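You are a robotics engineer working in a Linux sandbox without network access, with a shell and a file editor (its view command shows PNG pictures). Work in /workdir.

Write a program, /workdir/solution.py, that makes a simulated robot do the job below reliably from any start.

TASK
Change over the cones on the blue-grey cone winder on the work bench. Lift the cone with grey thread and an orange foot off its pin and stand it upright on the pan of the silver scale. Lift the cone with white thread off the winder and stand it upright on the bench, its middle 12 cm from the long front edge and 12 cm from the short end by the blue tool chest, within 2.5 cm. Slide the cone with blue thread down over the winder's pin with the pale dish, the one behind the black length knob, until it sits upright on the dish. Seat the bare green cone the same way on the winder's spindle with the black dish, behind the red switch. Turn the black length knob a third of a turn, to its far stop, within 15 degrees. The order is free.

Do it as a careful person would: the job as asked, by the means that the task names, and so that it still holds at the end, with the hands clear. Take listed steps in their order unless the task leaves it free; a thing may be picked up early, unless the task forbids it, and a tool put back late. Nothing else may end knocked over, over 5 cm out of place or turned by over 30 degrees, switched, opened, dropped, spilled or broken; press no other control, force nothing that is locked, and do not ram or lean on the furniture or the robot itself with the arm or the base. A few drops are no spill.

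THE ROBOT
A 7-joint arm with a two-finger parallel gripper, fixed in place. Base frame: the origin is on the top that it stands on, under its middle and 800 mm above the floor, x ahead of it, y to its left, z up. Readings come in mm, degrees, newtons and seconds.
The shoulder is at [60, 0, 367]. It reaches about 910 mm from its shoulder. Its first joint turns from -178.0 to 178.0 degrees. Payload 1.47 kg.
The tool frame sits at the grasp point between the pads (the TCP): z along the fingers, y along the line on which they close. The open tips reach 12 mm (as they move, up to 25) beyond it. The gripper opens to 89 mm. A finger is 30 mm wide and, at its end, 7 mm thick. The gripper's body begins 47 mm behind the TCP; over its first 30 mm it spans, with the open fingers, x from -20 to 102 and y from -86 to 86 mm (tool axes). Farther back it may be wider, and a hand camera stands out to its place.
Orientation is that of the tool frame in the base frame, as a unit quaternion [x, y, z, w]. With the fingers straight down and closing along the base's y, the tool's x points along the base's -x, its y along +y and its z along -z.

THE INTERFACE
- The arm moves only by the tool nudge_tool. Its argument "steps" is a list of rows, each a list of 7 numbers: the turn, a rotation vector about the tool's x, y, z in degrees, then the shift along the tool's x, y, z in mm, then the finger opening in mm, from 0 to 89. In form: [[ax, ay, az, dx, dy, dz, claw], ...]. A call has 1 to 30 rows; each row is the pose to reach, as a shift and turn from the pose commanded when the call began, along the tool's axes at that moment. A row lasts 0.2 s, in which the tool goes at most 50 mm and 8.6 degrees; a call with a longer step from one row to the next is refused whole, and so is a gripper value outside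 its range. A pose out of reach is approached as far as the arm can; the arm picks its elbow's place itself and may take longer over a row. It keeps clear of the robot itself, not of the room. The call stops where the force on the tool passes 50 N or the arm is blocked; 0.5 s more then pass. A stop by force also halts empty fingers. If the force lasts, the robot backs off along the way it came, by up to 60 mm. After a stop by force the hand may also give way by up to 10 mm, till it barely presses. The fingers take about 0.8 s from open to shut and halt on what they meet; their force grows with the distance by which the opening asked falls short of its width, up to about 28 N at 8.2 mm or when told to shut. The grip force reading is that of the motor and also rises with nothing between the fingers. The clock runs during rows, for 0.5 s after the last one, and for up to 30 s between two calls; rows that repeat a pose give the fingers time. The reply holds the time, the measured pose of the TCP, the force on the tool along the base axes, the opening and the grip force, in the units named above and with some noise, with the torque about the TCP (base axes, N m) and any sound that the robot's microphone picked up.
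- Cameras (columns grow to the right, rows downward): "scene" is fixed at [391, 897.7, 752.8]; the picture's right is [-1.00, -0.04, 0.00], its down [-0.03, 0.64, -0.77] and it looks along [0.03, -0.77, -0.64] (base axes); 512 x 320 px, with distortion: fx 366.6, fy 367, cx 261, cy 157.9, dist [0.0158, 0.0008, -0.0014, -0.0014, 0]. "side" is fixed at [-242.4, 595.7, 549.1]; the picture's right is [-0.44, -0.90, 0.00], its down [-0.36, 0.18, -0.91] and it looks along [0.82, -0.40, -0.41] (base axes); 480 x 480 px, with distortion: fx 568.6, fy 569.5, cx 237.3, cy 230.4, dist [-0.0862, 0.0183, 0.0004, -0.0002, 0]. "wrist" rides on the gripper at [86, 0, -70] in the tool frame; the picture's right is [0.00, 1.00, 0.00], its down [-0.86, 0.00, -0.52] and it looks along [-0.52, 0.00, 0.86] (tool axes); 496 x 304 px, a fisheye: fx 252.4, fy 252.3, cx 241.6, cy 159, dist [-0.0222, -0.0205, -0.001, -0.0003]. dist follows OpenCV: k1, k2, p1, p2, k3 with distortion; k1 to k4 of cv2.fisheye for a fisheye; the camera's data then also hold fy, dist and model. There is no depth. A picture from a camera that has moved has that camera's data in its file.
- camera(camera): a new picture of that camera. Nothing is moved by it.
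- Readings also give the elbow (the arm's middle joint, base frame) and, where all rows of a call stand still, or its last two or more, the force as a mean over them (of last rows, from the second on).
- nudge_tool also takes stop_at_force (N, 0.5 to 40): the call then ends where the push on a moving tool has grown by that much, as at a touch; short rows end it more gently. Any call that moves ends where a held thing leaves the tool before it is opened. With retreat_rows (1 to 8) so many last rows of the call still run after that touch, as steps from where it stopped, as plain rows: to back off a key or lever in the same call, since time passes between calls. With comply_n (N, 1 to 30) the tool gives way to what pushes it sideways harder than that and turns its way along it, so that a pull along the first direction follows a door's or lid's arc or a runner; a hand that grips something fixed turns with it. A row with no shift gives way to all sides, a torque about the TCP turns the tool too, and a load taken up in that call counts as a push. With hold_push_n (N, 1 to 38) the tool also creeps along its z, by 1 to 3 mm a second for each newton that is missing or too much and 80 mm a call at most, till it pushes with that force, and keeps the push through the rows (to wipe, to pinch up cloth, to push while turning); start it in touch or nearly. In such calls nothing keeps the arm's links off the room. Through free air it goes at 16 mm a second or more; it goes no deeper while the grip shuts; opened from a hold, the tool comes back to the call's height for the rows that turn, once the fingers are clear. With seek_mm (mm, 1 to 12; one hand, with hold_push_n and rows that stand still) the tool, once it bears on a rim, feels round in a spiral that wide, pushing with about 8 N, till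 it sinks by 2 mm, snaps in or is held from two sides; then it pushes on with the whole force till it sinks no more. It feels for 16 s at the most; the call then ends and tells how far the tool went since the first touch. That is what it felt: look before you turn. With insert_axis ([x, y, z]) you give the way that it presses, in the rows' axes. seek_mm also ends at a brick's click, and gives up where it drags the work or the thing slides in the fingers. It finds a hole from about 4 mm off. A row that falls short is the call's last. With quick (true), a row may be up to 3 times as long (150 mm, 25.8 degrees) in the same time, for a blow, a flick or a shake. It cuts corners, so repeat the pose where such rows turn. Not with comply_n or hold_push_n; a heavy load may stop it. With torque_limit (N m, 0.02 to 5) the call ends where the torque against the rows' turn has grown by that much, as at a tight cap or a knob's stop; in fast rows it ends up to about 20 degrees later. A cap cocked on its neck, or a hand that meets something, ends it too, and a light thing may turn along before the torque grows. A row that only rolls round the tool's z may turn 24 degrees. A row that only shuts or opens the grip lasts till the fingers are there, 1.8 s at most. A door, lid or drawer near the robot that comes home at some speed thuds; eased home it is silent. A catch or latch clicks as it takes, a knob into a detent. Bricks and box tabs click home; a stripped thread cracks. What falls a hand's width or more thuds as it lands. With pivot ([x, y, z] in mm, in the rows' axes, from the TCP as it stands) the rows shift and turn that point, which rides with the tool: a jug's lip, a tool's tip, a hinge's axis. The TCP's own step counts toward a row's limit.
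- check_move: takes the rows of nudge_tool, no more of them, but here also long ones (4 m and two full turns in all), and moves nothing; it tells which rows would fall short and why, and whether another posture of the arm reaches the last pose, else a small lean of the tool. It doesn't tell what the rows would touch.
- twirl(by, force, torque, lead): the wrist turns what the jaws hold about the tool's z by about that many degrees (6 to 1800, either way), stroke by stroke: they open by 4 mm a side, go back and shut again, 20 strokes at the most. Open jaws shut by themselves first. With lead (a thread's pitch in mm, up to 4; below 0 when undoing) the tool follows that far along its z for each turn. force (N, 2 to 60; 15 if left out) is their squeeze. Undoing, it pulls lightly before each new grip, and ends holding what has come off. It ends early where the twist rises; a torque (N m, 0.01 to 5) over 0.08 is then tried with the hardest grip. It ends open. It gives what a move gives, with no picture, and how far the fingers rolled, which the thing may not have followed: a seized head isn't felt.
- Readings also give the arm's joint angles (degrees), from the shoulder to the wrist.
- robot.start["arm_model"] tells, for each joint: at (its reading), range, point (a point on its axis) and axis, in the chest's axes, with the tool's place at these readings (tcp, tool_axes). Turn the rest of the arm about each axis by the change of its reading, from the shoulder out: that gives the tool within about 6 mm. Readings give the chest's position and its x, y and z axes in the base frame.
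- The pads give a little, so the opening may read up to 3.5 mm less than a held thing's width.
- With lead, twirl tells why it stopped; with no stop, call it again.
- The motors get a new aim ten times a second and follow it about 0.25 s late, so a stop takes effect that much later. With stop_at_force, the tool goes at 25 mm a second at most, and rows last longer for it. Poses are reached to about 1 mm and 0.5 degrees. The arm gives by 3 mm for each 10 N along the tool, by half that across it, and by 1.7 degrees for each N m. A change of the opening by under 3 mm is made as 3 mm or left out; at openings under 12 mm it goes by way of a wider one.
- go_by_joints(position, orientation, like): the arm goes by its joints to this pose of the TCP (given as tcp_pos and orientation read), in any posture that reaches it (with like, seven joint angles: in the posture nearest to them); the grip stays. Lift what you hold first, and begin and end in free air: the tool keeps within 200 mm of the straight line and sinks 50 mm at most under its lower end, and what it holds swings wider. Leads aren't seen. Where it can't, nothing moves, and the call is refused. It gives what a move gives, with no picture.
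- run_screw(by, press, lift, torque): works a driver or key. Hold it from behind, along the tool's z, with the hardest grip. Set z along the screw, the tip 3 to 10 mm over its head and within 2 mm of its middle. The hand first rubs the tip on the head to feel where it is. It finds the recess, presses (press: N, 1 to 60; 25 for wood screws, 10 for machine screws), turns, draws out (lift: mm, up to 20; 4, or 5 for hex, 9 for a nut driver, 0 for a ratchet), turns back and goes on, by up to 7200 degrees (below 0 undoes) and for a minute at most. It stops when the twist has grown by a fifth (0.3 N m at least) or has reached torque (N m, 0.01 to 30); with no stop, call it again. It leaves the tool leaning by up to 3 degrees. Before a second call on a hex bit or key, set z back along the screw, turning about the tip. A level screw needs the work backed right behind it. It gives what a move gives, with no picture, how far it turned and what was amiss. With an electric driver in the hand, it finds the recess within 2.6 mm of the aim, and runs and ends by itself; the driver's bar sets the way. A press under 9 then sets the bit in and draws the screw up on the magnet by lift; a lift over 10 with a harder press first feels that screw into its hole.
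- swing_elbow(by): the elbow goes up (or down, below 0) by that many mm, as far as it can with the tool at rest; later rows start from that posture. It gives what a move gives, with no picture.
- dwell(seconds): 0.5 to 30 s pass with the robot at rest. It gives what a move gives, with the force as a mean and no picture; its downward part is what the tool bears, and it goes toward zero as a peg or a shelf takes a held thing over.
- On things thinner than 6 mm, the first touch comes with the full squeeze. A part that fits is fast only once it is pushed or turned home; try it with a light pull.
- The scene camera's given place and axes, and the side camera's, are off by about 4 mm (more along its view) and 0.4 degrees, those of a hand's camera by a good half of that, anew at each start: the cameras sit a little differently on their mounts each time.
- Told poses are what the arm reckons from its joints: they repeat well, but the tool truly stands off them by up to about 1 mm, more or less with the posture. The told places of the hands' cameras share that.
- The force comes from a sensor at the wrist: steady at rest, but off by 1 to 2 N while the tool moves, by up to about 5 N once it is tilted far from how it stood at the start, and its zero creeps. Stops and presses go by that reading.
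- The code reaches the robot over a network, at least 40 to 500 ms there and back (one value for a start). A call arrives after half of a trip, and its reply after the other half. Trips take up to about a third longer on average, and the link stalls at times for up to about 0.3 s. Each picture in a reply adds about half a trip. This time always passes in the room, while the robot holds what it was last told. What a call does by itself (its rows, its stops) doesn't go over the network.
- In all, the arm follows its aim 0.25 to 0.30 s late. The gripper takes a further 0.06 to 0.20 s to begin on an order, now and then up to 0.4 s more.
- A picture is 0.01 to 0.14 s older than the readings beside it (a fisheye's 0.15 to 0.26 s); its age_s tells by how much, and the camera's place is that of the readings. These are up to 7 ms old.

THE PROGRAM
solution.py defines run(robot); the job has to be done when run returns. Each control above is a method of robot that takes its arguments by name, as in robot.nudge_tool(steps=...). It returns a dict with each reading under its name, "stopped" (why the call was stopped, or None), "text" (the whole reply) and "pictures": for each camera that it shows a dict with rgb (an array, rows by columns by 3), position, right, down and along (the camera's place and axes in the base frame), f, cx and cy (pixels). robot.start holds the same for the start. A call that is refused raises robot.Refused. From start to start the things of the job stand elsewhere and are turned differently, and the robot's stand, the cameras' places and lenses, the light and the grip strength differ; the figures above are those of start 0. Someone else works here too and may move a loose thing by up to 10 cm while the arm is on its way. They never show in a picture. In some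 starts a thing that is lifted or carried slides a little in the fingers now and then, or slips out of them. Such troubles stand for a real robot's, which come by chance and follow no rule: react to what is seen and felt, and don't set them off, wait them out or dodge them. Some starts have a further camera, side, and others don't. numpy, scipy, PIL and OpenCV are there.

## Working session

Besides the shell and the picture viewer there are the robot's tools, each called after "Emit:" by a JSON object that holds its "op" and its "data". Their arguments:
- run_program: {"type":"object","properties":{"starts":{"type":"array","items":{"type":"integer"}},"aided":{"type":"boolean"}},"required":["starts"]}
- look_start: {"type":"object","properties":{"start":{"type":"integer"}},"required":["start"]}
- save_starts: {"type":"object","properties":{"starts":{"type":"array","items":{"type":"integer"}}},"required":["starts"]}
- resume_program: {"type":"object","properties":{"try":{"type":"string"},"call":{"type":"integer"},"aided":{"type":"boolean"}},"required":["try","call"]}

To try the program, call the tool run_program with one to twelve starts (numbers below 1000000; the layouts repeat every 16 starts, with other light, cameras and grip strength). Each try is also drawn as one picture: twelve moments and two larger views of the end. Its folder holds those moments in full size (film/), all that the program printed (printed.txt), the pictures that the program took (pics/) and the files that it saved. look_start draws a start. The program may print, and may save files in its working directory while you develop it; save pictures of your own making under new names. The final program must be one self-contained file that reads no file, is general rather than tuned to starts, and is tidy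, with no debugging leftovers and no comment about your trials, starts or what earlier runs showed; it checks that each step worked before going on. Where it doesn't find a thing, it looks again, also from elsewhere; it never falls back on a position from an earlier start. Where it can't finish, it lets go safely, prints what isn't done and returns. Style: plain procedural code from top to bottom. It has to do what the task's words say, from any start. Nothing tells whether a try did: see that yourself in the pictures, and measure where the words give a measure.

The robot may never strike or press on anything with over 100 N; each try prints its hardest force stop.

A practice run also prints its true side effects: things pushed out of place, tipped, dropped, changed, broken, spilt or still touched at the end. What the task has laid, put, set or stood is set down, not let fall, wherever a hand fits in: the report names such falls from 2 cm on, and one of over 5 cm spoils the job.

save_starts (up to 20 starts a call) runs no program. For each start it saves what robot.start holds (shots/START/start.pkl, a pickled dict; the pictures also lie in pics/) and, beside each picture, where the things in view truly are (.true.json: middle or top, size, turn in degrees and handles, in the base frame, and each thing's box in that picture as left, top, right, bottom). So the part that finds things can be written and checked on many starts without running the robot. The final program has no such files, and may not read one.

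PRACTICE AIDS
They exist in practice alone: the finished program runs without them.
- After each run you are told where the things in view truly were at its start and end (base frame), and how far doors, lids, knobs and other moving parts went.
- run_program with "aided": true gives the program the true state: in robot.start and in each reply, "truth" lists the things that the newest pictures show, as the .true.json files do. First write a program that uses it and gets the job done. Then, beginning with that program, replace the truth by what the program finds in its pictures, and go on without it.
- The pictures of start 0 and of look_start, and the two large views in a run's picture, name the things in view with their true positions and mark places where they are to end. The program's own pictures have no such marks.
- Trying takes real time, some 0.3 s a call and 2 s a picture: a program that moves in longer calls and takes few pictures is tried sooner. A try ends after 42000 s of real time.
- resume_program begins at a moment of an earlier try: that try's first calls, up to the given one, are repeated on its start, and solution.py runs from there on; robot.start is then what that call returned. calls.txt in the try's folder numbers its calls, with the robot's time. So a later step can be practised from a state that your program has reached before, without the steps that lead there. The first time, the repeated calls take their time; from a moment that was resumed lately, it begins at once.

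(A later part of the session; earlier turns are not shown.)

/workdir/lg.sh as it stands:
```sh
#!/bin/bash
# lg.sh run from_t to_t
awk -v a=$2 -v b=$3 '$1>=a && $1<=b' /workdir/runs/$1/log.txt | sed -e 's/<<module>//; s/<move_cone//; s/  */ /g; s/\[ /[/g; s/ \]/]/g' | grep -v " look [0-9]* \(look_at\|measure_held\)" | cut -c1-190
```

```bash
cd /workdir && cat src/b_vision.py; cat src/z_dev.py
```

```text
# ---------------------------------------------------------------- pictures

def camera_pose(pic, mount=None):
    """Place and axes of the camera; the hand's camera is corrected for how it sits on its mount."""
    axes = np.array([pic["right"], pic["down"], pic["along"]], float)
    eye = np.array(pic["position"], float)
    if not pic["on_hand"]:
        return eye, axes
    mount = state["mount"] if mount is None else mount
    return eye + mount[:3] @ axes, rotation(np.radians(mount[3:])) @ axes


def project(pic, points, mount=None):
    eye, axes = camera_pose(pic, mount)
    x, y, z = np.moveaxis((points - eye) @ axes.T, -1, 0)
    k = pic.get("dist", np.zeros(5))
    if pic.get("model") == "fisheye":
        r = np.hypot(x, y) + 1e-9
        t = np.minimum(np.arctan2(r, z), 1.4)
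        s = t * (1 + t**2 * (k[0] + t**2 * (k[1] + t**2 * (k[2] + t**2 * k[3])))) / r
        u, v = x * s, y * s
    else:
        depth = np.maximum(z, 0.7 * np.hypot(x, y) + 1e-9)
        x, y = x / depth, y / depth
        r2 = x * x + y * y
        s = 1 + r2 * (k[0] + r2 * (k[1] + r2 * k[4]))
        u = x * s + 2 * k[2] * x * y + k[3] * (r2 + 2 * x * x)
        v = y * s + 2 * k[3] * x * y + k[2] * (r2 + 2 * y * y)
    return np.stack([pic["cx"] + pic["f"] * u, pic["cy"] + pic.get("fy", pic["f"]) * v], -1)


def sample(image, uv, outside=0.0):
    return map_coordinates(image, [uv[..., 1], uv[..., 0]], order=1, cval=outside)


def in_view(pic, uv):
    return sample(pic["open"], uv) > 0.9


def colour_evidence(core, strength):
    """+1 inside a coloured patch, -1 outside, passing through 0 on its very edge."""
    core = cv2.morphologyEx(core.astype(np.float32), cv2.MORPH_OPEN, np.ones((2, 2)), anchor=(0, 0))
    weight = cv2.blur(core, (5, 5))
    full = cv2.blur(core * strength, (5, 5)) / np.maximum(weight, 1e-3)
    share = np.where(weight > 0.02, strength / np.maximum(full, 5), 0)
    return np.clip(3 * share - 1.5, -1, 1).astype(np.float32)


def prepare(raw, camera):
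    """Add to a picture its white-balanced channels and the evidence for each colour."""
    pic = dict(raw, on_hand=camera == "wrist")
    rgb = np.asarray(raw["rgb"], np.float32)
    low, high = rgb.min(2), rgb.max(2)
    pale = (high - low < 0.2 * high) & (low > 70) & (high < 250)
    if pale.sum() > 500:
        cast = np.median(rgb[pale] / rgb[pale].mean(1, keepdims=True), 0)
        rgb = rgb / (cast / np.array([1.03, 1.0, 0.97])).astype(np.float32)
    r, g, b = cv2.split(rgb)
    pic["channels"] = (r, g, b)
    pic["grey"] = (r + g + b) / 3
    pic["green"] = colour_evidence((g > 1.45 * r + 6) & (g > 1.05 * b), np.minimum(g - r, 4 * (g - 0.9 * b)))
    pic["orange"] = colour_evidence((g > 1.6 * b + 10) & (r > 1.28 * g) & (r < 2.6 * g), r - b)
    pic["blue"] = colour_evidence((b > 1.3 * g + 4) & (b > 1.35 * r) & (r > 0.6 * g), b - g)
    pic["red"] = colour_evidence((r > 1.9 * g + 15) & (g < 1.5 * b + 12), r - g)
    coloured = np.maximum.reduce([pic["green"], pic["orange"], pic["blue"]])
    pic["plain"] = -np.maximum(coloured, 0)
    hidden = np.zeros(r.shape, np.uint8)
    if pic["on_hand"]:
        v, u = np.indices(r.shape)
        fingers = (v > pic["cy"] + 0.08 * pic["f"]) & (high < 60) & (high - low < 14) & (coloured < 0)
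        hidden = cv2.morphologyEx(fingers.astype(np.uint8), cv2.MORPH_OPEN, np.ones((7, 7)))
        hidden = cv2.dilate(hidden, np.ones((3, 3)))
        hidden[np.hypot(u - pic["cx"], v - pic["cy"]) > pic["f"]] = 1
    pic["open"] = 1 - hidden.astype(np.float32)
    for name in ("green", "orange", "blue", "plain"):
        pic[name] = pic[name] * pic["open"]
    return pic


def plane_grid(centre, half, step, z):
    x, y = np.meshgrid(*[np.arange(c - half, c + half, step) for c in centre[:2]])
    return np.stack([x, y, np.full(x.shape, float(z))], -1)


def blob_places(pic, image, grid, least, count):
    """The places on a level grid where a picture-sized score peaks."""
    seen = cv2.GaussianBlur(sample(image, project(pic, grid)).astype(np.float32), (0, 0), 1.5)
    peaks = (seen >= cv2.dilate(seen, np.ones((9, 9)))) & (seen > least)
    return grid[peaks][np.argsort(-seen[peaks])[:count]]


def square_outline(centre, half, inset, z, step):
    """Points along the four sides of a rectangle, with their outward normals."""
    points, normals = [], []
    for i in (0, 1):
        for sign in (-1, 1):
            for t in np.arange(inset - half[1 - i], half[1 - i] - inset + 0.1, step):
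                offset = np.zeros(3)
                offset[i], offset[1 - i] = sign * half[i], t
                points.append(offset + [centre[0], centre[1], z])
                normals.append(sign * np.eye(3)[i])
    return np.array(points), np.array(normals)


def edge_offsets(pic, image, points, normals, reach, least):
    """How far along each normal the picture steps from light to dark; nan where it does not."""
    steps = np.linspace(-reach, reach, 41)
    uv = project(pic, points[:, None] + steps[:, None] * normals[:, None])
    drop = -gaussian_filter1d(sample(image, uv), 1.5, axis=1, order=1, mode="nearest")
    weight = np.maximum(drop - 0.6 * drop.max(1, keepdims=True), 0)
    weight *= np.abs(np.arange(41) - drop.argmax(1)[:, None]) < 8
    offsets = weight @ steps / (weight.sum(1) + 1e-9)
    good = in_view(pic, uv).all(1) & (np.maximum(drop, 0).sum(1) > least) & (np.abs(offsets) < 0.8 * reach)
    return np.where(good, offsets, np.nan)


# ---------------------------------------------------------------- winder, scale and bench

def winder_pattern():
    """Sample points on the front of the winder's deck and the colours that they have."""
    x, y = [a.ravel() for a in np.meshgrid(np.arange(-232.0, 66, 6), np.arange(-172.0, -66, 6))]
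    points = np.stack([x, y, np.full(x.shape, DECK_Z)], -1)
    colours = np.tile([125.0, 150.0, 160.0], (len(x), 1))
    for (cx, cy), colour in ((KNOB, (20, 20, 20)), (SWITCH, (200, 30, 35))):
        colours[np.maximum(np.abs(x - cx), np.abs(y - cy)) < LABEL_HALF] = 220
        knob = np.hypot(x - cx, y - cy) < 14
        colours[knob] = colour
        points[knob, 2] = 87
    return points, colours


def winder_match(pic, poses):
    points, colours = winder_pattern()
    uv = project(pic, np.array([placed(pose, points) for pose in poses]))
    seen = np.stack([sample(channel, uv) for channel in pic["channels"]], -1)
    mix = np.array([[0.33, 0.33, 0.33], [1.5, -0.75, -0.75]]).T
    seen, colours = seen @ mix, colours @ mix
    shown = in_view(pic, uv)[..., None]
    count = shown.sum(1, keepdims=True) + 1e-6
    seen = (seen - (seen * shown).sum(1, keepdims=True) / count) * shown
    colours = colours - colours.mean(0)
    return (seen * colours).sum((1, 2)) / np.sqrt((seen**2).sum((1, 2)) * (colours**2).sum() + 1e-6)


def spot_winder(pics):
    """The winder's pose from its red switch and the two labels, or None."""
    best, best_pose = 0.55, None
    for pic in pics:
        for red in blob_places(pic, np.maximum(pic["red"], 0), plane_grid((0, 0), 1100, 5, 88), 0.25, 6):
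            poses = [(*(red - spin(yaw) @ [*SWITCH, 0])[:2], yaw) for yaw in range(-180, 180, 3)]
            start = np.array(poses[np.argmax(winder_match(pic, poses))])
            pose, match = climb(lambda pose: winder_match(pic, [pose])[0], start, [5, 5, 2])
            if match > best:
                best, best_pose = match, pose
    return best_pose


def measure_winder(pics):
    """Fit the winder's pose and the hand camera's seat on its mount to the edges of the labels."""
    outlines = [square_outline(centre, (LABEL_HALF, LABEL_HALF), 5, DECK_Z, 3) for centre in (KNOB, SWITCH)]
    points, normals = [np.vstack(part) for part in zip(*outlines)]
    spread = np.array([2.5, 2.5, 2.5, 0.25, 0.25, 0.25])
    for reach in (9.0, 5.0, 4.0):
        pose, found = state["winder"], []
        for pic in pics:
            p, n = placed(pose, points), normals @ spin(pose[2]).T
            offsets = edge_offsets(pic, pic["channels"][0], p, n, reach, 35)
            good = np.isfinite(offsets)
            if good.sum() > 40:
                uv = project(pic, p + np.nan_to_num(offsets)[:, None] * n)
                along = project(pic, p + np.cross(UP, n)) - project(pic, p)
                square = along[:, ::-1] * [1, -1] / np.linalg.norm(along, axis=1, keepdims=True)
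                found.append((pic, points[good], normals[good], uv[good], square[good]))
        if not found:
            return False

        def misses(x):
            shifts = x[10:].reshape(-1, 3)
            pixels = [((project(pic, placed(x[:3], p + x[9] * n) + shift, x[3:9]) - uv) * square).sum(1)
                      for (pic, p, n, uv, square), shift in zip(found, shifts)]
            pixels = np.concatenate(pixels)
            return np.r_[pixels / (1 + (pixels / 0.7)**2)**0.45, x[3:9] / spread, x[9:] / 0.6]

        fit = least_squares(misses, np.r_[pose, state["mount"], np.zeros(1 + 3 * len(found))], max_nfev=15)
        state["winder"], state["mount"] = fit.x[:3], fit.x[3:9]
    return np.mean(np.abs(fit.fun) < 0.4) > 0.6


def read_knob(pic):
    """How far the length knob is turned, clockwise from pointing to the winder's back; or None."""
    ring = np.arange(20) * np.pi / 10
    base = [(13 * np.cos(t), 13 * np.sin(t), z) for t in ring for z in (DECK_Z, 86)]
    wing = [(x, y, z) for x in (-4.5, 4.5) for y in (-11, 19) for z in (86, 101)]
    mark = [(x, y, 101) for x in (-1.2, 1.2) for y in (9, 19)]
    middle, side = project(pic, np.array([on_winder(*KNOB, 88), on_winder(KNOB[0] + 10, KNOB[1], 88)]))
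    zoom = 25 / np.linalg.norm(side - middle)
    window = cv2.warpAffine(pic["grey"], np.c_[zoom * np.eye(2), 85 - zoom * middle], (170, 170))
    angles, scores = np.arange(-30, 330, 2), []
    for angle in angles:
        drawn = np.ones((140, 140), np.float32)
        for part, shade in ((base, 0), (wing, 0), (mark, 1)):
            uv = project(pic, placed(state["winder"], placed((*KNOB, -angle), part)))
            hull = cv2.convexHull(np.round(((uv - middle) * zoom + 70) * 16).astype(np.int32))
            cv2.fillConvexPoly(drawn, hull, shade, shift=4)
        scores.append(cv2.matchTemplate(window, cv2.GaussianBlur(drawn, (0, 0), 1.5), cv2.TM_CCOEFF_NORMED).max())
    return float(angles[np.argmax(scores)]) if max(scores) > 0.7 else None


def scale_match(pic, poses):
    """How much of the scale's outline shows as an edge at each pose."""
    points, normals = square_outline((0, 0), SCALE_HALF, 18, PAN[2], 9)
    offsets = np.array([-3.0, 0.0, 3.0])[:, None, None] * normals + points
    uv = project(pic, np.array([placed(pose, offsets) for pose in poses]))
    inner, middle, outer = np.moveaxis(sample(pic["grey"], uv), 1, 0)
    contrast = np.maximum(np.abs(inner - outer), np.maximum(inner, outer) - middle)
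    return (np.tanh(contrast / 25) * in_view(pic, uv).all(1)).mean(1)


def find_scale(pic):
    """The scale's pose from its dark tare button, its outline and its display, or None."""
    spots = cv2.morphologyEx(pic["grey"], cv2.MORPH_BLACKHAT, np.ones((17, 17))) * pic["open"]
    grid = plane_grid(pic["position"], 600, 3, PAN[2])
    display = np.array([(x, y, PAN[2]) for x in range(-24, 25, 4) for y in range(-92, -75, 4)], float)
    pan = np.array([(x, y, PAN[2]) for x in range(-70, 71, 14) for y in (-65, -55, -45, 60, 70, 80)], float)
    best, best_pose = 0.6, None
    for spot in blob_places(pic, spots, grid, 35, 60):
        poses = [(*(spot - spin(yaw) @ [*TARE_BUTTON, 0])[:2], yaw) for yaw in range(-180, 180, 2)]
        scores = scale_match(pic, poses)
        if scores.max() < 0.5:
            continue
        start = np.array(poses[np.argmax(scores)])
        pose, match = climb(lambda pose: scale_match(pic, [pose])[0], start, [2, 2, 1])
        digits, metal = [sample(spots, project(pic, placed(pose, part))) for part in (display, pan)]
        if match > best and np.percentile(digits, 90) > 25 and np.median(metal) < 12:
            best, best_pose = match, pose
    return best_pose


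def find_bench_edge(pic, outward, span):
    """The bench's edge that faces the given way from the winder, as (normal, distance), or None."""
    distances = np.arange(200.0, 900.0, 2.0)
    best = (0.0, None, None)
    for yaw in np.arange(-12, 12.1, 1.0):
        normal = spin(state["winder"][2] + yaw) @ outward
        line = on_winder(0, 0, 0) + np.linspace(*span, 40)[:, None] * np.cross(UP, normal)
        uv = project(pic, line + distances[:, None, None] * normal)
        grey = np.where(in_view(pic, uv), sample(pic["grey"], uv), np.nan)
        step = np.nan_to_num((grey[:-4] - grey[4:]) / (grey[:-4] + 1))
        bench = np.nan_to_num(grey[:-4]) > 0.55 * np.percentile(pic["grey"], 90)
        support = (np.clip(step, 0, 0.5) * bench).mean(1)
        strong = np.flatnonzero(support > 0.25)
        if len(strong):
            i = strong[0] + np.argmax(support[strong[0]:strong[0] + 6])
            if support[i] > best[0]:
                best = (support[i], line + distances[i + 2] * normal, normal)
    _, points, normal = best
    if points is None:
        return None
    offsets = edge_offsets(pic, pic["grey"], points, np.tile(normal, (len(points), 1)), 10.0, 40)
    good = np.isfinite(offsets)
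    if good.sum() < 15:
        return None
    edge = (points + offsets[:, None] * normal)[good, :2].astype(np.float32)
    dx, dy, x, y = cv2.fitLine(edge, cv2.DIST_L1, 0, 0.01, 0.01).ravel()
    fitted = np.array([-dy, dx, 0.0]) * np.sign(np.array([-dy, dx, 0.0]) @ normal)
    return fitted, fitted @ [x, y, 0.0]


# ---------------------------------------------------------------- cones

BORE, PLASTIC, BODY = 0, 1, 2


def cone_pieces(kind):
    """The cone as convex pieces: the rings (height, radius) of each and the part that it belongs to."""
    r = RADIUS[kind]
    heights = (26.5, 55, 84, 113, 143)
    if kind == "green":
        rings = [(h, 18.7 - 0.033 * h) for h in (*heights, 153, 164)]
    else:
        rings = [(h, r + 0.7 - 0.009 * h) for h in heights] + [(153, 0.87 * r), (164, 14.3)]
    foot, tip = [(1, 46.0), (24, 31.3), (28, 19.0)], [(164, 13.3), (CONE_HEIGHT, 13.0)]
    return [(foot, PLASTIC), *[(rings[i:i + 2], BODY) for i in range(4)], (rings[4:], BODY), (tip, PLASTIC)]


def cone_outlines(pic, kind, foot, axis):
    """The pieces' points in the picture with their parts, the farthest piece first."""
    angles = np.arange(28)[:, None] * np.pi / 14
    first, second = across(axis)
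    circle = np.cos(angles) * first + np.sin(angles) * second
    eye_height = (camera_pose(pic)[0] - foot) @ axis
    pieces = sorted(cone_pieces(kind), key=lambda piece: min(eye_height - piece[0][0][0],
                                                             piece[0][-1][0] - eye_height))
    if eye_height > CONE_HEIGHT:
        pieces.append(([(CONE_HEIGHT, 11.5)], BORE))
    rings = np.array([ring for piece, _ in pieces for ring in piece])
    uv = project(pic, foot + rings[:, :1, None] * axis + rings[:, 1:, None] * circle)
    groups = np.split(uv, np.cumsum([len(piece) for piece, _ in pieces])[:-1])
    return [(group.reshape(-1, 2), part) for group, (_, part) in zip(groups, pieces)]


def cone_window(pic, kind, foot, axis):
    """The part of the picture round a cone, resampled to a handy size."""
    uv = np.vstack([points for points, _ in cone_outlines(pic, kind, foot, axis)])
    margin = 8 + 0.15 * np.ptp(uv, axis=0).max()
    low = np.maximum(uv.min(0) - margin, -30)
    high = np.minimum(uv.max(0) + margin, np.array(pic["grey"].shape[::-1]) + 30)
    if (high - low).min() < 10:
        return None
    zoom = min(3.0, 330 / np.sqrt(np.prod(high - low)))
    warp = np.c_[zoom * np.eye(2), -zoom * low]
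    size = tuple(int(n) for n in (high - low) * zoom)
    return pic, low, zoom, [cv2.warpAffine(pic[name], warp, size) for name in (*COLOURS[kind], "open")]


def cone_evidence(windows, kind, foot, axis):
    """For the plastic and the body of a drawn cone: the colour evidence under it and its area in view, in pixels."""
    sums = np.zeros(4)
    for pic, low, zoom, (plastic, body, shown) in windows:
        drawn = np.zeros(shown.shape, np.uint8)
        for uv, part in cone_outlines(pic, kind, foot, axis):
            hull = cv2.convexHull(np.round((uv - low) * zoom * 16).astype(np.int32))
            cv2.fillConvexPoly(drawn, hull, part, shift=4)
        first, second = drawn == PLASTIC, drawn == BODY
        sums += np.array([plastic[first].sum(), body[second].sum(), shown[first].sum(), shown[second].sum()]) / zoom**2
    return sums[:2], sums[2:]


def fit_cone(pics, kind, foot, axis, shifts, turns=()):
    """Shift and turn a cone, along and about the given directions, till it covers its colours.

    Returns its foot, its axis and how well it matches, from -1 to 1.
    """
    moves = np.array([np.r_[3 * s, 0, 0, 0] for s in shifts] + [np.r_[0, 0, 0, 0.03 * t] for t in turns])

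    def moved(x):
        step = x @ moves
        return foot + step[:3], rotation(step[3:]) @ axis

    for size in (2.0, 0.6):
        windows = [w for w in (cone_window(pic, kind, foot, axis) for pic in pics) if w]
        x, _ = climb(lambda x: cone_evidence(windows, kind, *moved(x))[0].sum(),
                     np.zeros(len(moves)), np.full(len(moves), size))
        foot, axis = moved(x)
    evidence, area = cone_evidence(windows, kind, foot, axis)
    plastic, body = evidence / (area + 20)
    if COLOURS[kind][1] == "plain":
        return foot, axis, min(evidence.sum() / (area[0] + 40), 1.2 + 3 * body)
    return foot, axis, min(evidence.sum() / (area.sum() + 40), plastic + 0.2, body + 0.2)


def support_height(points):
    """The height of what a cone stands on at these places: bench, scale, deck or dish."""
    points = np.asarray(points, float)
    x, y, _ = np.moveaxis(local(state["winder"], points), -1, 0)
    z = np.where((DECK_X[0] < x) & (x < DECK_X[1]) & (DECK_Y[0] < y) & (y < DECK_Y[1]), DECK_Z, 0.0)
    for seat in (PIN, SPINDLE):
        z = np.where(np.hypot(x - seat[0], y - seat[1]) < 55, seat[2], z)
    if state["scale"] is not None:
        z = np.where((np.abs(local(state["scale"], points)[..., :2]) < SCALE_HALF).all(-1), PAN[2], z)
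    return z


def is_lying(axis):
    return axis[2] < 0.8


def cone_guesses(pics, kind, centre, reach):
    """The likeliest few poses, standing or lying, from the colours at a few points of each."""
    foot_colour, body_colour = COLOURS[kind]
    r = RADIUS[kind]
    probes = [(8, 37, 1.0), (8, -37, 1.0), (14, 0, 0.5), (8, 58, -0.5), (8, -58, -0.5), (-22, 0, -0.2), (169, 0, 0.7)]
    body = [(60, 0), (90, 0.6 * r), (90, -0.6 * r), (120, 0), (145, 0)]
    heights, sides = np.array([p[:2] for p in probes] + body).T
    weights = np.array([p[2] for p in probes])
    slope = np.arctan((FOOT_RADIUS - r) / 145)
    ways = np.radians(np.arange(0, 360, 10))
    lying = np.c_[np.cos(ways) * np.cos(slope), np.sin(ways) * np.cos(slope), np.full(len(ways), -np.sin(slope))]
    places = plane_grid(centre, reach, 10, 0).reshape(-1, 3)
    places[:, 2] = support_height(places)
    guesses = []
    for axes, lift in ((UP[None], 0.0), (lying, 46.0)):
        feet = places + lift * UP
        feet = feet[np.any([sample(cv2.dilate(pic[foot_colour], np.ones((15, 15))), project(pic, feet)) > 0.5
                            for pic in pics], axis=0)]
        feet, axes = np.repeat(feet, len(axes), 0), np.tile(axes, (len(feet), 1))
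        scores = np.zeros(len(feet))
        for pic in pics:
            side = np.cross(axes, feet - camera_pose(pic)[0])
            side /= np.linalg.norm(side, axis=1, keepdims=True) + 1e-9
            uv = project(pic, feet[:, None] + heights[:, None] * axes[:, None] + sides[:, None] * side[:, None])
            scores += sample(pic[foot_colour], uv[:, :len(probes)]) @ weights
            scores += 0.6 * sample(pic[body_colour], uv[:, len(probes):]).sum(1)
        for _ in range(5):
            if len(scores) and scores.max() > 1.0:
                i = np.argmax(scores)
                guesses.append((feet[i], axes[i]))
                scores[(np.linalg.norm(feet - feet[i], axis=1) < 35) & (axes @ axes[i] > 0.8)] = 0
    return guesses


def rest_cone(pics, kind, foot, axis):
    """Fit a cone that stands or lies on a level top near the given pose."""
    if is_lying(axis):
        return fit_cone(pics, kind, foot, axis, np.eye(3)[:2], [UP])
    for _ in range(2):
        height = support_height(foot)
        foot, axis, match = fit_cone(pics, kind, np.r_[foot[:2], height], UP, np.eye(3)[:2])
        if support_height(foot) == height:
            break
    return foot, axis, match


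def shows_cone(pic, foot, axis):
    """Whether the picture takes in the cone's foot and most of its length."""
    seen = in_view(pic, project(pic, foot + np.linspace(10, 160, 6)[:, None] * axis))
    return seen[0] and seen.sum() >= 4


def without_cones(pic, kinds):
    """The picture with these cones blanked out."""
    keep = np.ones(pic["open"].shape, np.uint8)
    for kind in kinds:
        foot, axis = state["cones"][kind]
        if angle_between(foot + 85 * axis - pic["position"], pic["along"]) < 70:
            for uv, _ in cone_outlines(pic, kind, foot, axis):
                cv2.fillConvexPoly(keep, cv2.convexHull(np.round(uv).astype(np.int32)), 0)
    keep = cv2.erode(keep, np.ones((3, 3)))
    return dict(pic, **{name: pic[name] * keep for name in ("green", "orange", "blue", "plain", "open")})


def lowest_point(kind, foot, axis):
    return min(foot[2] - FOOT_RADIUS * np.hypot(*axis[:2]), (foot + 145 * axis)[2] - RADIUS[kind])


def find_cone(pics, kind, centre, reach):
    """The cone's pose as these pictures show it, within reach of the centre; or None."""
    masked = [without_cones(pic, set(state["cones"]) - state["unsure"] - {kind}) for pic in pics]

    def ranked(fits):
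        fits = [fit for fit in fits if fit[2] > 0.3 and any(shows_cone(pic, *fit[:2]) for pic in pics)]
        return sorted(fits, key=lambda fit: -fit[2])

    fits = ranked([rest_cone(masked, kind, *state["cones"][kind])] if kind in state["cones"] else [])
    if not fits or fits[0][2] < 0.72:
        fits = ranked(fits + [rest_cone(masked, kind, *guess) for guess in cone_guesses(masked, kind, centre, reach)])
    for foot, axis, match in fits[:1 if fits and fits[0][2] > 0.72 else 3]:
        foot, axis, match = fit_cone(masked, kind, foot, axis, np.eye(3), across(axis))
        if min(support_height(foot), DECK_Z) - 6 < lowest_point(kind, foot, axis) < SPINDLE_TOP:
            fits = ranked(fits + [(foot, axis, match - 0.04)])
    return fits[0][:2] if fits and fits[0][2] > 0.58 else None


# ---------------------------------------------------------------- DEV ONLY
import pickle, time, inspect as _insp
np.set_printoptions(precision=1, suppress=True, linewidth=200)
DEV = {'shots': [], 't': 0, 'truth': None, 'n': 0}
def log(*a):
    with open('log.txt', 'a') as f: print('%5.1f' % DEV['t'], *a, file=f)
def wl(p): return local(state['winder'], p) if state.get('winder') is not None else p
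def caller(n=2):
    return '<'.join([f.function for f in _insp.stack(0)[n:] if f.function not in ('wrapped', 'attempt', 'do_step', 'move_cone', 'run', 'go', 'move', 'command', '<lambda>', '<listcomp>')][:3])
def near_truth(c):
    T = DEV['truth']
    if not T: return ''
    T = T['things'] if isinstance(T, dict) else T
    cs = [t for t in T if t['name'].endswith(' cone')]
    if not cs: return ''
    t = min(cs, key=lambda t: np.linalg.norm(np.array(t['centre']) - c))
    return 'ERR %s true tilt %s' % (c - t['centre'], t['tilt'])
_command = command
def command(control, **arguments):
    def wrapped(**k):
        r = control(**k); DEV['t'] = r['time_s']; DEV['n'] += 1
        R = Rotation.from_quat(r['orientation']).as_matrix()
        log('#%d' % DEV['n'], caller(), 'n', len(k.get('steps', [])), wl(np.array(r['tcp_pos'])), 'yaw %.0f pitch %.0f' % (heading(np.cross(R[:, 1], UP)), np.degrees(np.arcsin(np.clip(-R[2, 2], -1, 1)))),
            'F', r['force'], 'w', r['gripper_width'], 'q', np.round(r['joint angles']).astype(int), (r['stopped'] or '')[:60])
        return r
    return _command(wrapped, **arguments)
def look(camera='wrist'):
    r = state['robot'].camera(camera=camera); raw = r['pictures'][camera]; DEV['truth'] = r.get('truth'); DEV['n'] += 1
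    snap = {k: state.get(k) for k in ('mount', 'winder', 'scale', 'edges', 'p', 'R', 'joints', 'width', 'claw', 'knob', 'arm', 'chest', 'shoulder')}
    snap.update(cones=dict(state['cones']), held=state['held'] and dict(state['held']), unsure=set(state['unsure']))
    with open('shots.pkl', 'ab') as f: pickle.dump((caller(), camera, dict(raw, rgb=cv2.imencode('.png', raw['rgb'])[1]), snap, DEV['truth']), f)
    DEV['shots'].append(0); log('#%d look' % DEV['n'], len(DEV['shots']) - 1, caller())
    return prepare(raw, camera)
def spy(name, show):
    f = globals()[name]
    def wrapped(*a, **k):
        t = time.process_time(); r = f(*a, **k); log('  ', name, show(r, *a), '(%.1fs)' % (time.process_time() - t)); return r
    globals()[name] = wrapped
_fit = fit_cone
def fit_cone(*a):
    r = _fit(*a); DEV.setdefault('fits', []).append(round(float(r[2]), 2)); return r
def fits(): return sorted(DEV.pop('fits', []))[-3:]
spy('find_cone', lambda r, pics, kind, *a: (kind, len(pics), fits(), r and '%s tilt %.1f %s' % (wl(r[0]), angle_between(r[1], UP), near_truth(r[0] + 84 * r[1]))))
spy('measure_held', lambda r: (fits(), '%s pitch %.1f foot %s tilt %.1f %s' % (state['held']['foot'], state['held']['pitch'], wl(held_pose(state['p'], state['R'])[0]), angle_between(held_pose(state['p'], state['R'])[1], UP), near_truth(np.array([1, 84]) @ np.array(held_pose(state['p'], state['R']))))))
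spy('measure_winder', lambda r, *a: '%s %s %s' % (r, state['winder'], state['mount']))
spy('spot_winder', lambda r, *a: r)
spy('find_scale', lambda r, *a: r if r is None else '%s %.1f' % (wl(np.r_[r[:2], 0]), r[2]))
spy('find_bench_edge', lambda r, *a: r and '%.1f %.1f' % (heading(r[0]), r[1] - r[0] @ on_winder(0, 0, 0)))
spy('read_knob', lambda r, *a: r)
spy('plan_route', lambda r, *a: r and '%s gap %.0f' % (np.round([wl(p) for p, _ in r[::-3][::-1]]).astype(int).tolist(), min(pose_gap(*q, obstacles()) for q in poses_along(r, 12, 6))))
spy('best_pose', lambda r, c, balls: r and 'yaw %.0f pitch %.0f z %.0f open %.0f gap %.1f' % (heading(np.cross(r[1][:, 1], UP)), np.degrees(np.arcsin(np.clip(-r[1][2, 2], -1, 1))), r[0][2], r[2], min(hand_gap(r[0] + t * way_back(r[1]), r[1], r[2], balls) for t in (0, .15, .35, .6, 1))))
spy('next_step', lambda r, *a: r)
_init = Trouble.__init__
def _trouble(self, text): _init(self, text); log('TROUBLE', text)
Trouble.__init__ = _trouble
```

```bash
cd /workdir && ./lg.sh 007_start14 55 110; ls runs/007_start14
```

```text
 56.8 #32 travel<approach<take n 11 [-129. -82.1 307.9] yaw -49 pitch 65 F [0.3, -0.1, 0.3] w 69.2 q [33 33 -4 78 -25 66 -92] 
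 56.8 find_cone ('white', 1, [0.79, 0.9], '[-122.6 17.9 80.] tilt 4.1 ERR [0.6 -0.1 1.8] true tilt 4') (0.1s)
 56.8 find_cone ('white', 1, [0.78, 0.89], '[-122.5 17.6 81.1] tilt 3.7 ERR [-0. 0.8 2.9] true tilt 4') (0.1s)
 56.8 best_pose yaw -43 pitch 36 z 181 open 69 gap 3.5 (0.3s)
 56.8 plan_route [[-124, -78, 280], [-111, -64, 196]] gap 45 (0.0s)
 60.2 #35 travel<approach<take n 5 [-109.6 -65. 196.] yaw -43 pitch 36 F [0.1, -0.2, 0.2] w 69.2 q [48 39 -18 98 -61 47 -55] 
 60.2 find_cone ('white', 1, [0.88, 0.94], '[-122.5 17.5 79.8] tilt 3.8 ERR [-0.2 0.6 1.6] true tilt 4') (0.1s)
 60.2 find_cone ('white', 1, [0.86, 0.94], '[-122.8 18.8 79.8] tilt 3.8 ERR [-0.1 0.4 1.6] true tilt 4') (0.1s)
 60.2 find_cone ('white', 2, [0.84, 0.93], '[-122.6 17.4 80.1] tilt 4.0 ERR [0.1 0.5 1.9] true tilt 4') (0.2s)
 60.2 best_pose yaw -43 pitch 37 z 180 open 69 gap 3.3 (0.3s)
 60.2 plan_route [[-110, -65, 196], [-110, -64, 195]] gap 44 (0.0s)
 62.9 #38 travel<take n 1 [-110.5 -63.2 194.1] yaw -44 pitch 37 F [0.1, 0.2, -0.1] w 69.2 q [48 40 -18 98 -60 48 -55] 
 67.2 #39 take<_run_code n 9 [-116.8 20.5 180.3] yaw -43 pitch 37 F [0.0, 0.0, 0.2] w 69.2 q [41 46 -21 90 -60 40 -60] 
 67.2 #40 look 17 glance_round<take
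 67.2 find_cone ('green', 1, [0.89, 0.89], '[21.7 -444.2 0.] tilt 0.0 ERR [-8.5 -6. 0.] true tilt 0') (0.1s)
 67.2 find_cone ('blue', 1, [0.84, 0.84], '[-74.6 -315.8 0.] tilt 0.0 ERR [-6.6 -5.9 0.] true tilt 0') (0.1s)
 67.2 find_cone ('grey', 1, [0.78, 0.78], '[208.6 -275.1 18.] tilt 0.0 ERR [-7.4 -9.8 0.] true tilt 0') (0.1s)
 67.2 #41 look 18 take<_run_code
 70.4 #42 set_fingers<take n 1 [-116.2 19.8 180.6] yaw -44 pitch 37 F [0.0, -0.2, 0.2] w 42.4 q [41 46 -21 90 -60 40 -60] 
 72.4 #43 lift_clear<_run_code n 10 [-114. 12.8 191.9] yaw -43 pitch 37 F [-0.5, 1.3, -2.0] w 42.4 q [41 44 -21 92 -60 40 -61] stopped in row 4: the force on the tool changed by as much a
 72.4 TROUBLE the arm was stopped on its way
 72.4 best_pose yaw -18 pitch 35 z 101 open 63 gap 25.2 (0.0s)
 72.4 plan_route [[-89, -70, 219], [-152, -193, 241], [-206, -316, 159], [-120, -440, 136]] gap 4 (0.8s)
 77.1 #44 travel<park<let_go n 15 [-120. -439.1 134.5] yaw -18 pitch 35 F [-0.5, 0.5, -0.9] w 41.2 q [77 46 -7 95 -62 60 -47] 
 80.0 #45 set_down<park<let_go n 14 [-120.5 -439.5 102.5] yaw -18 pitch 35 F [0.0, 0.0, 0.6] w 41.2 q [77 50 -7 93 -63 59 -44] stopped in row 11: the force on the tool changed by as much 
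 81.5 #46 set_fingers<release<set_down n 1 [-120.4 -439.5 102.4] yaw -18 pitch 35 F [0.0, 0.0, 0.4] w 63.2 q [77 50 -7 93 -63 59 -44] 
 83.5 #47 release<set_down<park n 6 [-81.7 -514.8 117.7] yaw -18 pitch 35 F [-0.1, -0.7, 0.0] w 63.2 q [83 49 -3 92 -59 67 -43] 
 83.5 #48 look 19 release<set_down<park
 83.5 find_cone ('white', 1, [0.91, 0.92, 0.94], '[-122.9 -436.6 0.] tilt 0.0 ERR [3.3 -0.3 0.] true tilt 0') (0.1s)
 83.5 next_step white (0.0s)
 83.5 best_pose yaw -23 pitch 35 z 90 open 69 gap 28.9 (0.1s)
 83.5 plan_route [[-83, -518, 146], [-86, -529, 230]] gap 50 (0.0s)
 86.2 #49 travel<approach<take n 6 [-85.3 -530.7 229.6] yaw -23 pitch 65 F [0.4, 0.3, 0.4] w 69.2 q [66 32 9 92 -33 64 -67] 
 86.2 find_cone ('white', 1, [0.88, 0.91], '[-122.7 -436.5 0.] tilt 0.0 ERR [3.2 -0.5 0.] true tilt 0') (0.1s)
 86.2 find_cone ('white', 1, [0.88, 0.9], '[-122.6 -436.8 0.] tilt 0.0 ERR [3. -0.3 0.] true tilt 0') (0.1s)
 86.2 best_pose yaw -23 pitch 35 z 90 open 69 gap 28.7 (0.1s)
 86.2 plan_route [[-87, -527, 198], [-91, -516, 105]] gap 49 (0.0s)
 89.5 #52 travel<approach<take n 5 [-91.5 -515.1 104.4] yaw -24 pitch 35 F [0.1, -0.1, -0.2] w 69.2 q [82 55 -2 83 -55 72 -43] 
 89.5 find_cone ('white', 1, [0.9, 0.92], '[-123.4 -435.6 0.] tilt 0.0 ERR [4.4 -0.6 0.] true tilt 0') (0.1s)
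 89.5 find_cone ('white', 1, [0.9, 0.92], '[-123.4 -436.1 0.] tilt 0.0 ERR [4. -0.3 0.] true tilt 0') (0.1s)
 89.5 find_cone ('white', 2, [0.89, 0.91], '[-122.9 -436.4 0.] tilt 0.0 ERR [3.5 -0.4 0.] true tilt 0') (0.2s)
 89.5 best_pose yaw -23 pitch 35 z 90 open 69 gap 28.9 (0.1s)
 89.5 plan_route [[-91, -515, 105], [-91, -515, 105]] gap 49 (0.0s)
 92.1 #55 travel<take n 1 [-90.5 -515.1 105.5] yaw -23 pitch 35 F [0.2, -0.1, 0.0] w 69.2 q [82 54 -2 84 -55 72 -44] 
 96.4 #56 take<_run_code n 9 [-123. -436.5 90.3] yaw -23 pitch 35 F [0.0, -0.1, 0.6] w 69.2 q [76 54 -7 87 -58 63 -45] 
 96.4 #57 look 24 glance_round<take
 96.4 find_cone ('green', 1, [-0.61, -0.46, -0.42], None) (0.2s)
 96.4 find_cone ('blue', 1, [-0.11, -0.1, -0.1], None) (0.3s)
 96.4 find_cone ('grey', 1, [-0.73], None) (0.0s)
 96.4 #58 look 25 take<_run_code
100.1 #59 set_fingers<take n 1 [-123.1 -436.8 90.3] yaw -23 pitch 35 F [-0.5, -0.3, 0.9] w 40.8 q [76 54 -7 87 -58 63 -45] 
102.5 #60 lift_clear<_run_code n 5 [-123.4 -436.5 128.2] yaw -23 pitch 35 F [0.0, -0.4, -0.5] w 40.8 q [76 49 -6 90 -58 64 -47] 
102.5 measure_held ([0.91, 0.93], '[74.7 0. 50.3] pitch 35.0 foot [-122.6 -438. 38.2] tilt 0.1 ERR [1.2 -0.4 0.2] true tilt 0') (0.1s)
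102.5 best_pose yaw 9 pitch 35 z 90 open 63 gap 37.2 (0.0s)
102.5 plan_route [[-146, -431, 127], [-215, -414, 125]] gap 34 (0.0s)
105.1 #62 travel<put n 6 [-215.2 -414.5 125.1] yaw 9 pitch 35 F [-0.5, -0.4, -0.7] w 40.8 q [69 49 -12 92 -86 33 -51] 
105.1 measure_held ([0.94], '[74.5 -0. 49.7] pitch 35.0 foot [-213.5 -415.7 35.5] tilt 0.0 ERR [0.3 0.9 0.5] true tilt 0') (0.1s)
107.1 #64 put<_run_code n 3 [-214.8 -412.7 111.5] yaw 9 pitch 35 F [0.0, -0.2, -0.3] w 40.8 q [69 51 -13 91 -87 33 -49] 
calls.txt
film
film.png
log.txt
pics
printed.txt
shots.pkl
solution.py
```

```bash
cd /workdir && ./lg.sh 007_start0 118 165
```

```text
119.7 #83 travel<approach<take n 7 [-28.9 -413.1 105.3] yaw 5 pitch 28 F [-1.1, 1.7, -0.4] w 85.8 q [78 32 -13 131 -107 49 -16] 
119.7 find_cone ('blue', 1, [0.89, 0.93], '[-96.5 -356.3 -2.] tilt 0.8 ERR [-1.3 1. -2.] true tilt 0') (0.1s)
119.7 find_cone ('blue', 1, [0.9, 0.93], '[-94.3 -357.8 0.] tilt 0.0 ERR [-2.6 0.8 0.] true tilt 0') (0.1s)
119.7 find_cone ('blue', 2, [0.91, 0.93], '[-94.6 -357.5 0.] tilt 0.0 ERR [-2.2 0.7 0.] true tilt 0') (0.2s)
119.7 best_pose yaw 5 pitch 28 z 90 open 86 gap 28.3 (0.1s)
119.7 plan_route [[-29, -413, 105], [-30, -412, 105]] gap 43 (0.0s)
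121.3 #86 travel<take n 1 [-29.6 -412.5 105.2] yaw 5 pitch 28 F [-0.9, 1.8, -0.2] w 85.1 q [78 32 -13 131 -106 49 -17] 
125.4 #87 take<_run_code n 9 [-95.4 -357. 90.2] yaw 5 pitch 28 F [-0.9, 1.6, -0.4] w 85.8 q [71 41 -17 120 -114 43 -16] 
125.4 #88 look 39 glance_round<take
125.4 find_cone ('grey', 1, [0.33, 0.33, 0.33], None) (0.2s)
125.4 find_cone ('white', 1, [0.77, 0.78], '[-212.1 -410.1 0.] tilt 0.0 ERR [-0.1 -6.1 0.] true tilt 0') (0.1s)
125.4 #89 look 40 take<_run_code
127.9 #90 set_fingers<take n 1 [-95.1 -357. 90.2] yaw 5 pitch 28 F [-1.2, 1.8, -0.2] w 59.5 q [71 41 -17 120 -114 43 -16] 
130.1 #91 lift_clear<_run_code n 5 [-94.5 -356.7 127.6] yaw 5 pitch 28 F [-1.2, 1.7, -2.5] w 59.2 q [72 34 -17 122 -113 42 -20] 
130.1 measure_held ([0.91, 0.95], '[80.6 0. 44.] pitch 28.0 foot [-96. -355.8 35.8] tilt 0.4 ERR [-1.6 0.2 -1.2] true tilt 1') (0.1s)
130.1 best_pose yaw -20 pitch 28 z 171 open 80 gap 28.2 (0.0s)
130.1 plan_route [[-99, -320, 152], [-112, -208, 217], [-125, -97, 297]] gap 41 (0.5s)
132.8 #93 travel<put n 9 [-116.1 -176.1 225.2] yaw -13 pitch 21 F [-0.6, 2.6, 0.2] w 2.9 q [62 30 -27 116 -105 40 -33] stopped in row 6: the held thing left the tool; the commande
132.8 TROUBLE the blue cone slipped out of the fingers
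136.8 #94 let_go<_run_code n 9 [-70.8 -247.8 240.3] yaw -12 pitch 21 F [-0.7, 2.8, -0.2] w 0.0 q [70 20 -24 128 -99 50 -34] 
136.8 next_step blue (0.0s)
136.8 plan_route [[-33, -227, 275], [80, -164, 380]] gap 50 (0.0s)
139.9 #95 travel<look_from<search n 12 [81.1 -165.2 379.4] yaw 0 pitch 90 F [0.0, 0.4, -0.2] w 0.0 q [70 -10 -50 115 -8 72 -158] 
139.9 #96 look 42 look_from<search
139.9 plan_route [[66, -207, 380], [19, -333, 380]] gap 50 (0.0s)
141.9 #97 travel<look_from<search n 5 [18.1 -332.5 380.1] yaw -0 pitch 90 F [0.1, 0.2, -0.1] w 0.0 q [76 -5 -35 112 -3 72 -138] 
141.9 #98 look 43 look_from<search
141.9 find_cone ('blue', 2, [0.86, 0.86, 0.86], '[-120.3 -239.7 0.] tilt 0.0 ERR [-2.9 0.4 0.] true tilt 0') (1.3s)
141.9 next_step blue (0.0s)
144.2 #99 raise_elbow<_run_code n 0 [18.3 -332.7 379.7] yaw -0 pitch 90 F [0.2, 0.3, 0.1] w 0.0 q [76 -5 -35 112 -3 72 -138] 
144.2 best_pose yaw -11 pitch 28 z 90 open 86 gap 25.4 (0.1s)
144.2 plan_route [[-2, -330, 342], [-65, -323, 230]] gap 50 (0.0s)
146.0 #100 travel<approach<take n 5 [-64.9 -323. 230.5] yaw -11 pitch 65 F [-0.4, 1.0, -0.6] w 86.4 q [81 16 -38 124 -21 31 -107] 
146.0 find_cone ('blue', 1, [0.92, 0.93], '[-120.4 -238.7 0.] tilt 0.0 ERR [-2.1 -0.3 0.] true tilt 0') (0.1s)
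146.0 find_cone ('blue', 1, [0.93, 0.94], '[-121.2 -239.8 0.] tilt 0.0 ERR [-2.4 1.1 0.] true tilt 0') (0.1s)
146.0 best_pose yaw -11 pitch 28 z 90 open 86 gap 25.5 (0.1s)
146.0 plan_route [[-67, -320, 199], [-74, -310, 105]] gap 43 (0.0s)
148.9 #103 travel<approach<take n 7 [-75. -310. 104.9] yaw -11 pitch 28 F [-1.1, 2.5, -0.6] w 86.4 q [112 70 -64 124 -48 5 -43] 
148.9 find_cone ('blue', 1, [0.9, 0.94], '[-120.9 -239.3 0.] tilt 0.0 ERR [-2.2 0.5 0.] true tilt 0') (0.1s)
148.9 find_cone ('blue', 1, [0.91, 0.93], '[-121.3 -239.2 0.] tilt 0.0 ERR [-1.8 0.7 0.] true tilt 0') (0.1s)
148.9 find_cone ('blue', 2, [0.92, 0.93], '[-121.1 -239.5 0.] tilt 0.0 ERR [-2.1 0.8 0.] true tilt 0') (0.2s)
148.9 best_pose yaw -11 pitch 28 z 90 open 86 gap 25.2 (0.1s)
148.9 plan_route [[-75, -310, 105], [-74, -310, 105]] gap 43 (0.0s)
150.6 #106 travel<take n 1 [-73.6 -310.1 105.1] yaw -12 pitch 28 F [-1.0, 2.8, -0.1] w 86.4 q [112 70 -64 124 -45 6 -46] 
154.6 #107 take<_run_code n 9 [-121.2 -239.7 89.2] yaw -11 pitch 28 F [-1.1, 2.8, 0.0] w 86.4 q [98 78 -66 114 -46 -2 -46] 
154.6 #108 look 48 glance_round<take
154.6 find_cone ('grey', 1, [-0.71], None) (0.0s)
154.6 find_cone ('white', 1, [0.78, 0.83], '[-212.2 -410.1 0.] tilt 0.0 ERR [-0. -6.1 0.] true tilt 0') (0.1s)
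154.6 #109 look 49 take<_run_code
156.8 #110 set_fingers<take n 1 [-120.9 -239.3 89.2] yaw -11 pitch 28 F [-0.5, 2.7, -0.3] w 60.5 q [98 78 -66 114 -46 -2 -46] 
160.5 #111 lift_clear<_run_code n 10 [-136.3 -297.7 127.1] yaw -11 pitch 28 F [-0.9, 2.6, -2.3] w 60.5 q [101 66 -61 113 -46 11 -53] 
160.5 measure_held ([0.89, 0.93], '[79.8 0. 44.6] pitch 28.0 foot [-137.1 -296.2 35.7] tilt 0.2 ERR [-0.7 -0.6 -2.3] true tilt 0') (0.1s)
160.5 best_pose yaw -20 pitch 28 z 170 open 80 gap 28.8 (0.0s)
160.5 plan_route [[-130, -198, 219], [-124, -98, 297]] gap 29 (0.4s)
163.1 #113 travel<put n 7 [-125.1 -98.2 296.5] yaw -20 pitch 18 F [-0.5, 3.3, -2.1] w 60.5 q [90 61 -79 113 -54 4 -58] 
163.1 measure_held ([0.93], '[79.6 -0. 44.9] pitch 28.0 foot [-133.3 -81.9 207.] tilt 10.1 ERR [0.7 0.3 -2.3] true tilt 10') (0.1s)
```

```bash
cd /workdir && ./lg.sh 007_start5 62 100 | cut -c1-170; echo; grep -h "next_step" runs/007_start8/log.txt | tr '\n' ';'; echo; grep -c swing_over runs/007_*/log.txt; grep -c raise_elbow runs/007_*/log.txt
```

```text
 64.6 #39 take<_run_code n 9 [-170. -0.1 169.3] yaw -20 pitch 35 F [-0.1, -0.5, -0.2] w 68.3 q [40 54 -32 85 -69 15 -66] 
 64.6 #40 look 17 glance_round<take
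 64.6 find_cone ('green', 1, [0.82, 0.82], '[32.7 -392.7 0.] tilt 0.0 ERR [-1.2 0.3 0.] true tilt 0') (0.1s)
 64.6 find_cone ('blue', 1, [0.81, 0.81], '[-86.1 -315.5 0.] tilt 0.0 ERR [-1.5 -0.4 0.] true tilt 0') (0.1s)
 64.6 find_cone ('grey', 1, [0.71, 0.71, 0.71], '[194.7 -277.4 18.] tilt 0.0 ERR [-1.3 1.3 0.] true tilt 0') (0.5s)
 64.6 #41 look 18 take<_run_code
 68.3 #42 set_fingers<take n 1 [-169.8 0.1 169.4] yaw -20 pitch 35 F [0.0, -0.4, -0.1] w 41.1 q [40 54 -32 85 -70 15 -66] 
 72.3 #43 lift_clear<_run_code n 14 [-170.3 -0.3 249.] yaw -20 pitch 35 F [-0.1, -0.3, -1.0] w 40.8 q [38 43 -27 88 -64 20 -79] 
 72.3 TROUBLE the white cone has slid in the fingers
 76.1 #45 set_down<let_go n 26 [-170.7 0.6 212.4] yaw -20 pitch 35 F [-0.1, -0.2, 0.2] w 40.8 q [39 48 -29 87 -67 17 -73] stopped in row 12: the force on the tool changed
 77.5 #46 set_fingers<release<set_down n 1 [-170.1 -0.2 212.7] yaw -20 pitch 35 F [0.0, -0.2, 0.0] w 63.2 q [39 48 -29 87 -68 17 -73] 
 79.5 #47 release<set_down<let_go n 6 [-133.4 -76.5 227.8] yaw -20 pitch 35 F [0.1, -0.5, -0.2] w 62.7 q [52 36 -33 103 -76 21 -62] 
 79.5 #48 look 20 release<set_down<let_go
 79.5 find_cone ('white', 1, [0.92, 0.94, 0.94], '[-172. 6.8 79.] tilt 0.0 ERR [-1.9 -0.8 0.] true tilt 0') (0.1s)
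 79.5 next_step white (0.0s)
 81.2 #49 raise_elbow<_run_code n 0 [-134.3 -76.9 227.7] yaw -20 pitch 35 F [-0.2, -0.3, -0.3] w 63.2 q [45 34 -24 103 -81 25 -61] 
 81.2 best_pose yaw -25 pitch 35 z 169 open 69 gap 27.8 (0.1s)
 81.2 plan_route [[-135, -79, 248], [-138, -87, 309]] gap 50 (0.0s)
 83.7 #50 travel<approach<take n 6 [-137.5 -86.8 309.] yaw -25 pitch 65 F [0.1, -0.1, 0.0] w 69.2 q [24 30 0 86 -25 50 -118] 
 83.7 find_cone ('white', 1, [0.92, 0.92], '[-171.2 8. 79.] tilt 0.0 ERR [-1.7 -2.1 0.] true tilt 0') (0.1s)
 83.7 find_cone ('white', 1, [0.92, 0.93], '[-171.2 7.8 79.] tilt 0.0 ERR [-1.9 -2.1 0.] true tilt 0') (0.1s)
 83.7 best_pose yaw -25 pitch 35 z 169 open 69 gap 26.7 (0.1s)
 83.7 plan_route [[-139, -83, 278], [-142, -72, 184]] gap 49 (0.0s)
 86.9 #53 travel<approach<take n 6 [-141.9 -71.6 183.7] yaw -25 pitch 35 F [-0.7, -0.4, 0.0] w 69.2 q [46 43 -26 98 -74 28 -59] 
 86.9 find_cone ('white', 1, [0.91, 0.91], '[-171.5 5.9 79.] tilt 0.0 ERR [-3. -0.5 0.] true tilt 0') (0.1s)
 86.9 find_cone ('white', 1, [0.92, 0.92], '[-171.8 7.5 79.] tilt 0.0 ERR [-1.6 -1.4 0.] true tilt 0') (0.1s)
 86.9 find_cone ('white', 2, [0.92, 0.92], '[-171.6 7.6 79.] tilt 0.0 ERR [-1.7 -1.6 0.] true tilt 0') (0.2s)
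 86.9 best_pose yaw -25 pitch 35 z 169 open 69 gap 27.0 (0.1s)
 86.9 plan_route [[-142, -72, 184], [-142, -72, 184]] gap 49 (0.0s)
 90.0 #56 travel<take n 1 [-141.6 -72.1 183.4] yaw -25 pitch 35 F [-0.1, -0.4, -0.1] w 68.9 q [46 43 -26 98 -74 28 -59] 
 94.2 #57 take<_run_code n 9 [-171.2 7.7 169.7] yaw -25 pitch 35 F [-0.3, -0.3, -0.2] w 69.2 q [35 54 -23 82 -69 24 -68] 
 94.2 #58 look 25 glance_round<take
 94.2 find_cone ('green', 1, [0.82, 0.82], '[32.8 -392.6 0.] tilt 0.0 ERR [-1.1 0.1 0.] true tilt 0') (0.1s)
 94.2 find_cone ('blue', 1, [0.81, 0.81], '[-86. -315.5 0.] tilt 0.0 ERR [-1.5 -0.5 0.] true tilt 0') (0.1s)
 94.2 find_cone ('grey', 1, [0.7, 0.7, 0.7], '[194.7 -277.4 18.] tilt 0.0 ERR [-1.3 1.2 0.] true tilt 0') (0.6s)
 94.2 #59 look 26 take<_run_code
 97.9 #60 set_fingers<take n 1 [-171.1 7.5 169.8] yaw -25 pitch 35 F [-0.7, -0.2, 0.1] w 42.3 q [35 54 -23 82 -69 24 -68] 

 16.5    next_step grey (0.0s); 16.5    next_step grey (0.0s); 60.2    next_step white (0.0s);108.9    next_step green (0.0s);157.3    next_step blue (0.0s);208.6    next_step knob (0.0s);246.7    next_step None (0.0s);256.1    next_step None (0.0s);
runs/007_start0/log.txt:3
runs/007_start1/log.txt:4
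runs/007_start10/log.txt:3
runs/007_start11/log.txt:4
runs/007_start12/log.txt:3
runs/007_start13/log.txt:3
runs/007_start14/log.txt:3
runs/007_start2/log.txt:3
runs/007_start4/log.txt:3
runs/007_start5/log.txt:3
runs/007_start7/log.txt:3
runs/007_start8/log.txt:4
runs/007_start0/log.txt:3
runs/007_start1/log.txt:3
runs/007_start10/log.txt:0
runs/007_start11/log.txt:1
runs/007_start12/log.txt:1
runs/007_start13/log.txt:0
runs/007_start14/log.txt:0
runs/007_start2/log.txt:0
runs/007_start4/log.txt:2
runs/007_start5/log.txt:2
runs/007_start7/log.txt:2
runs/007_start8/log.txt:2
```

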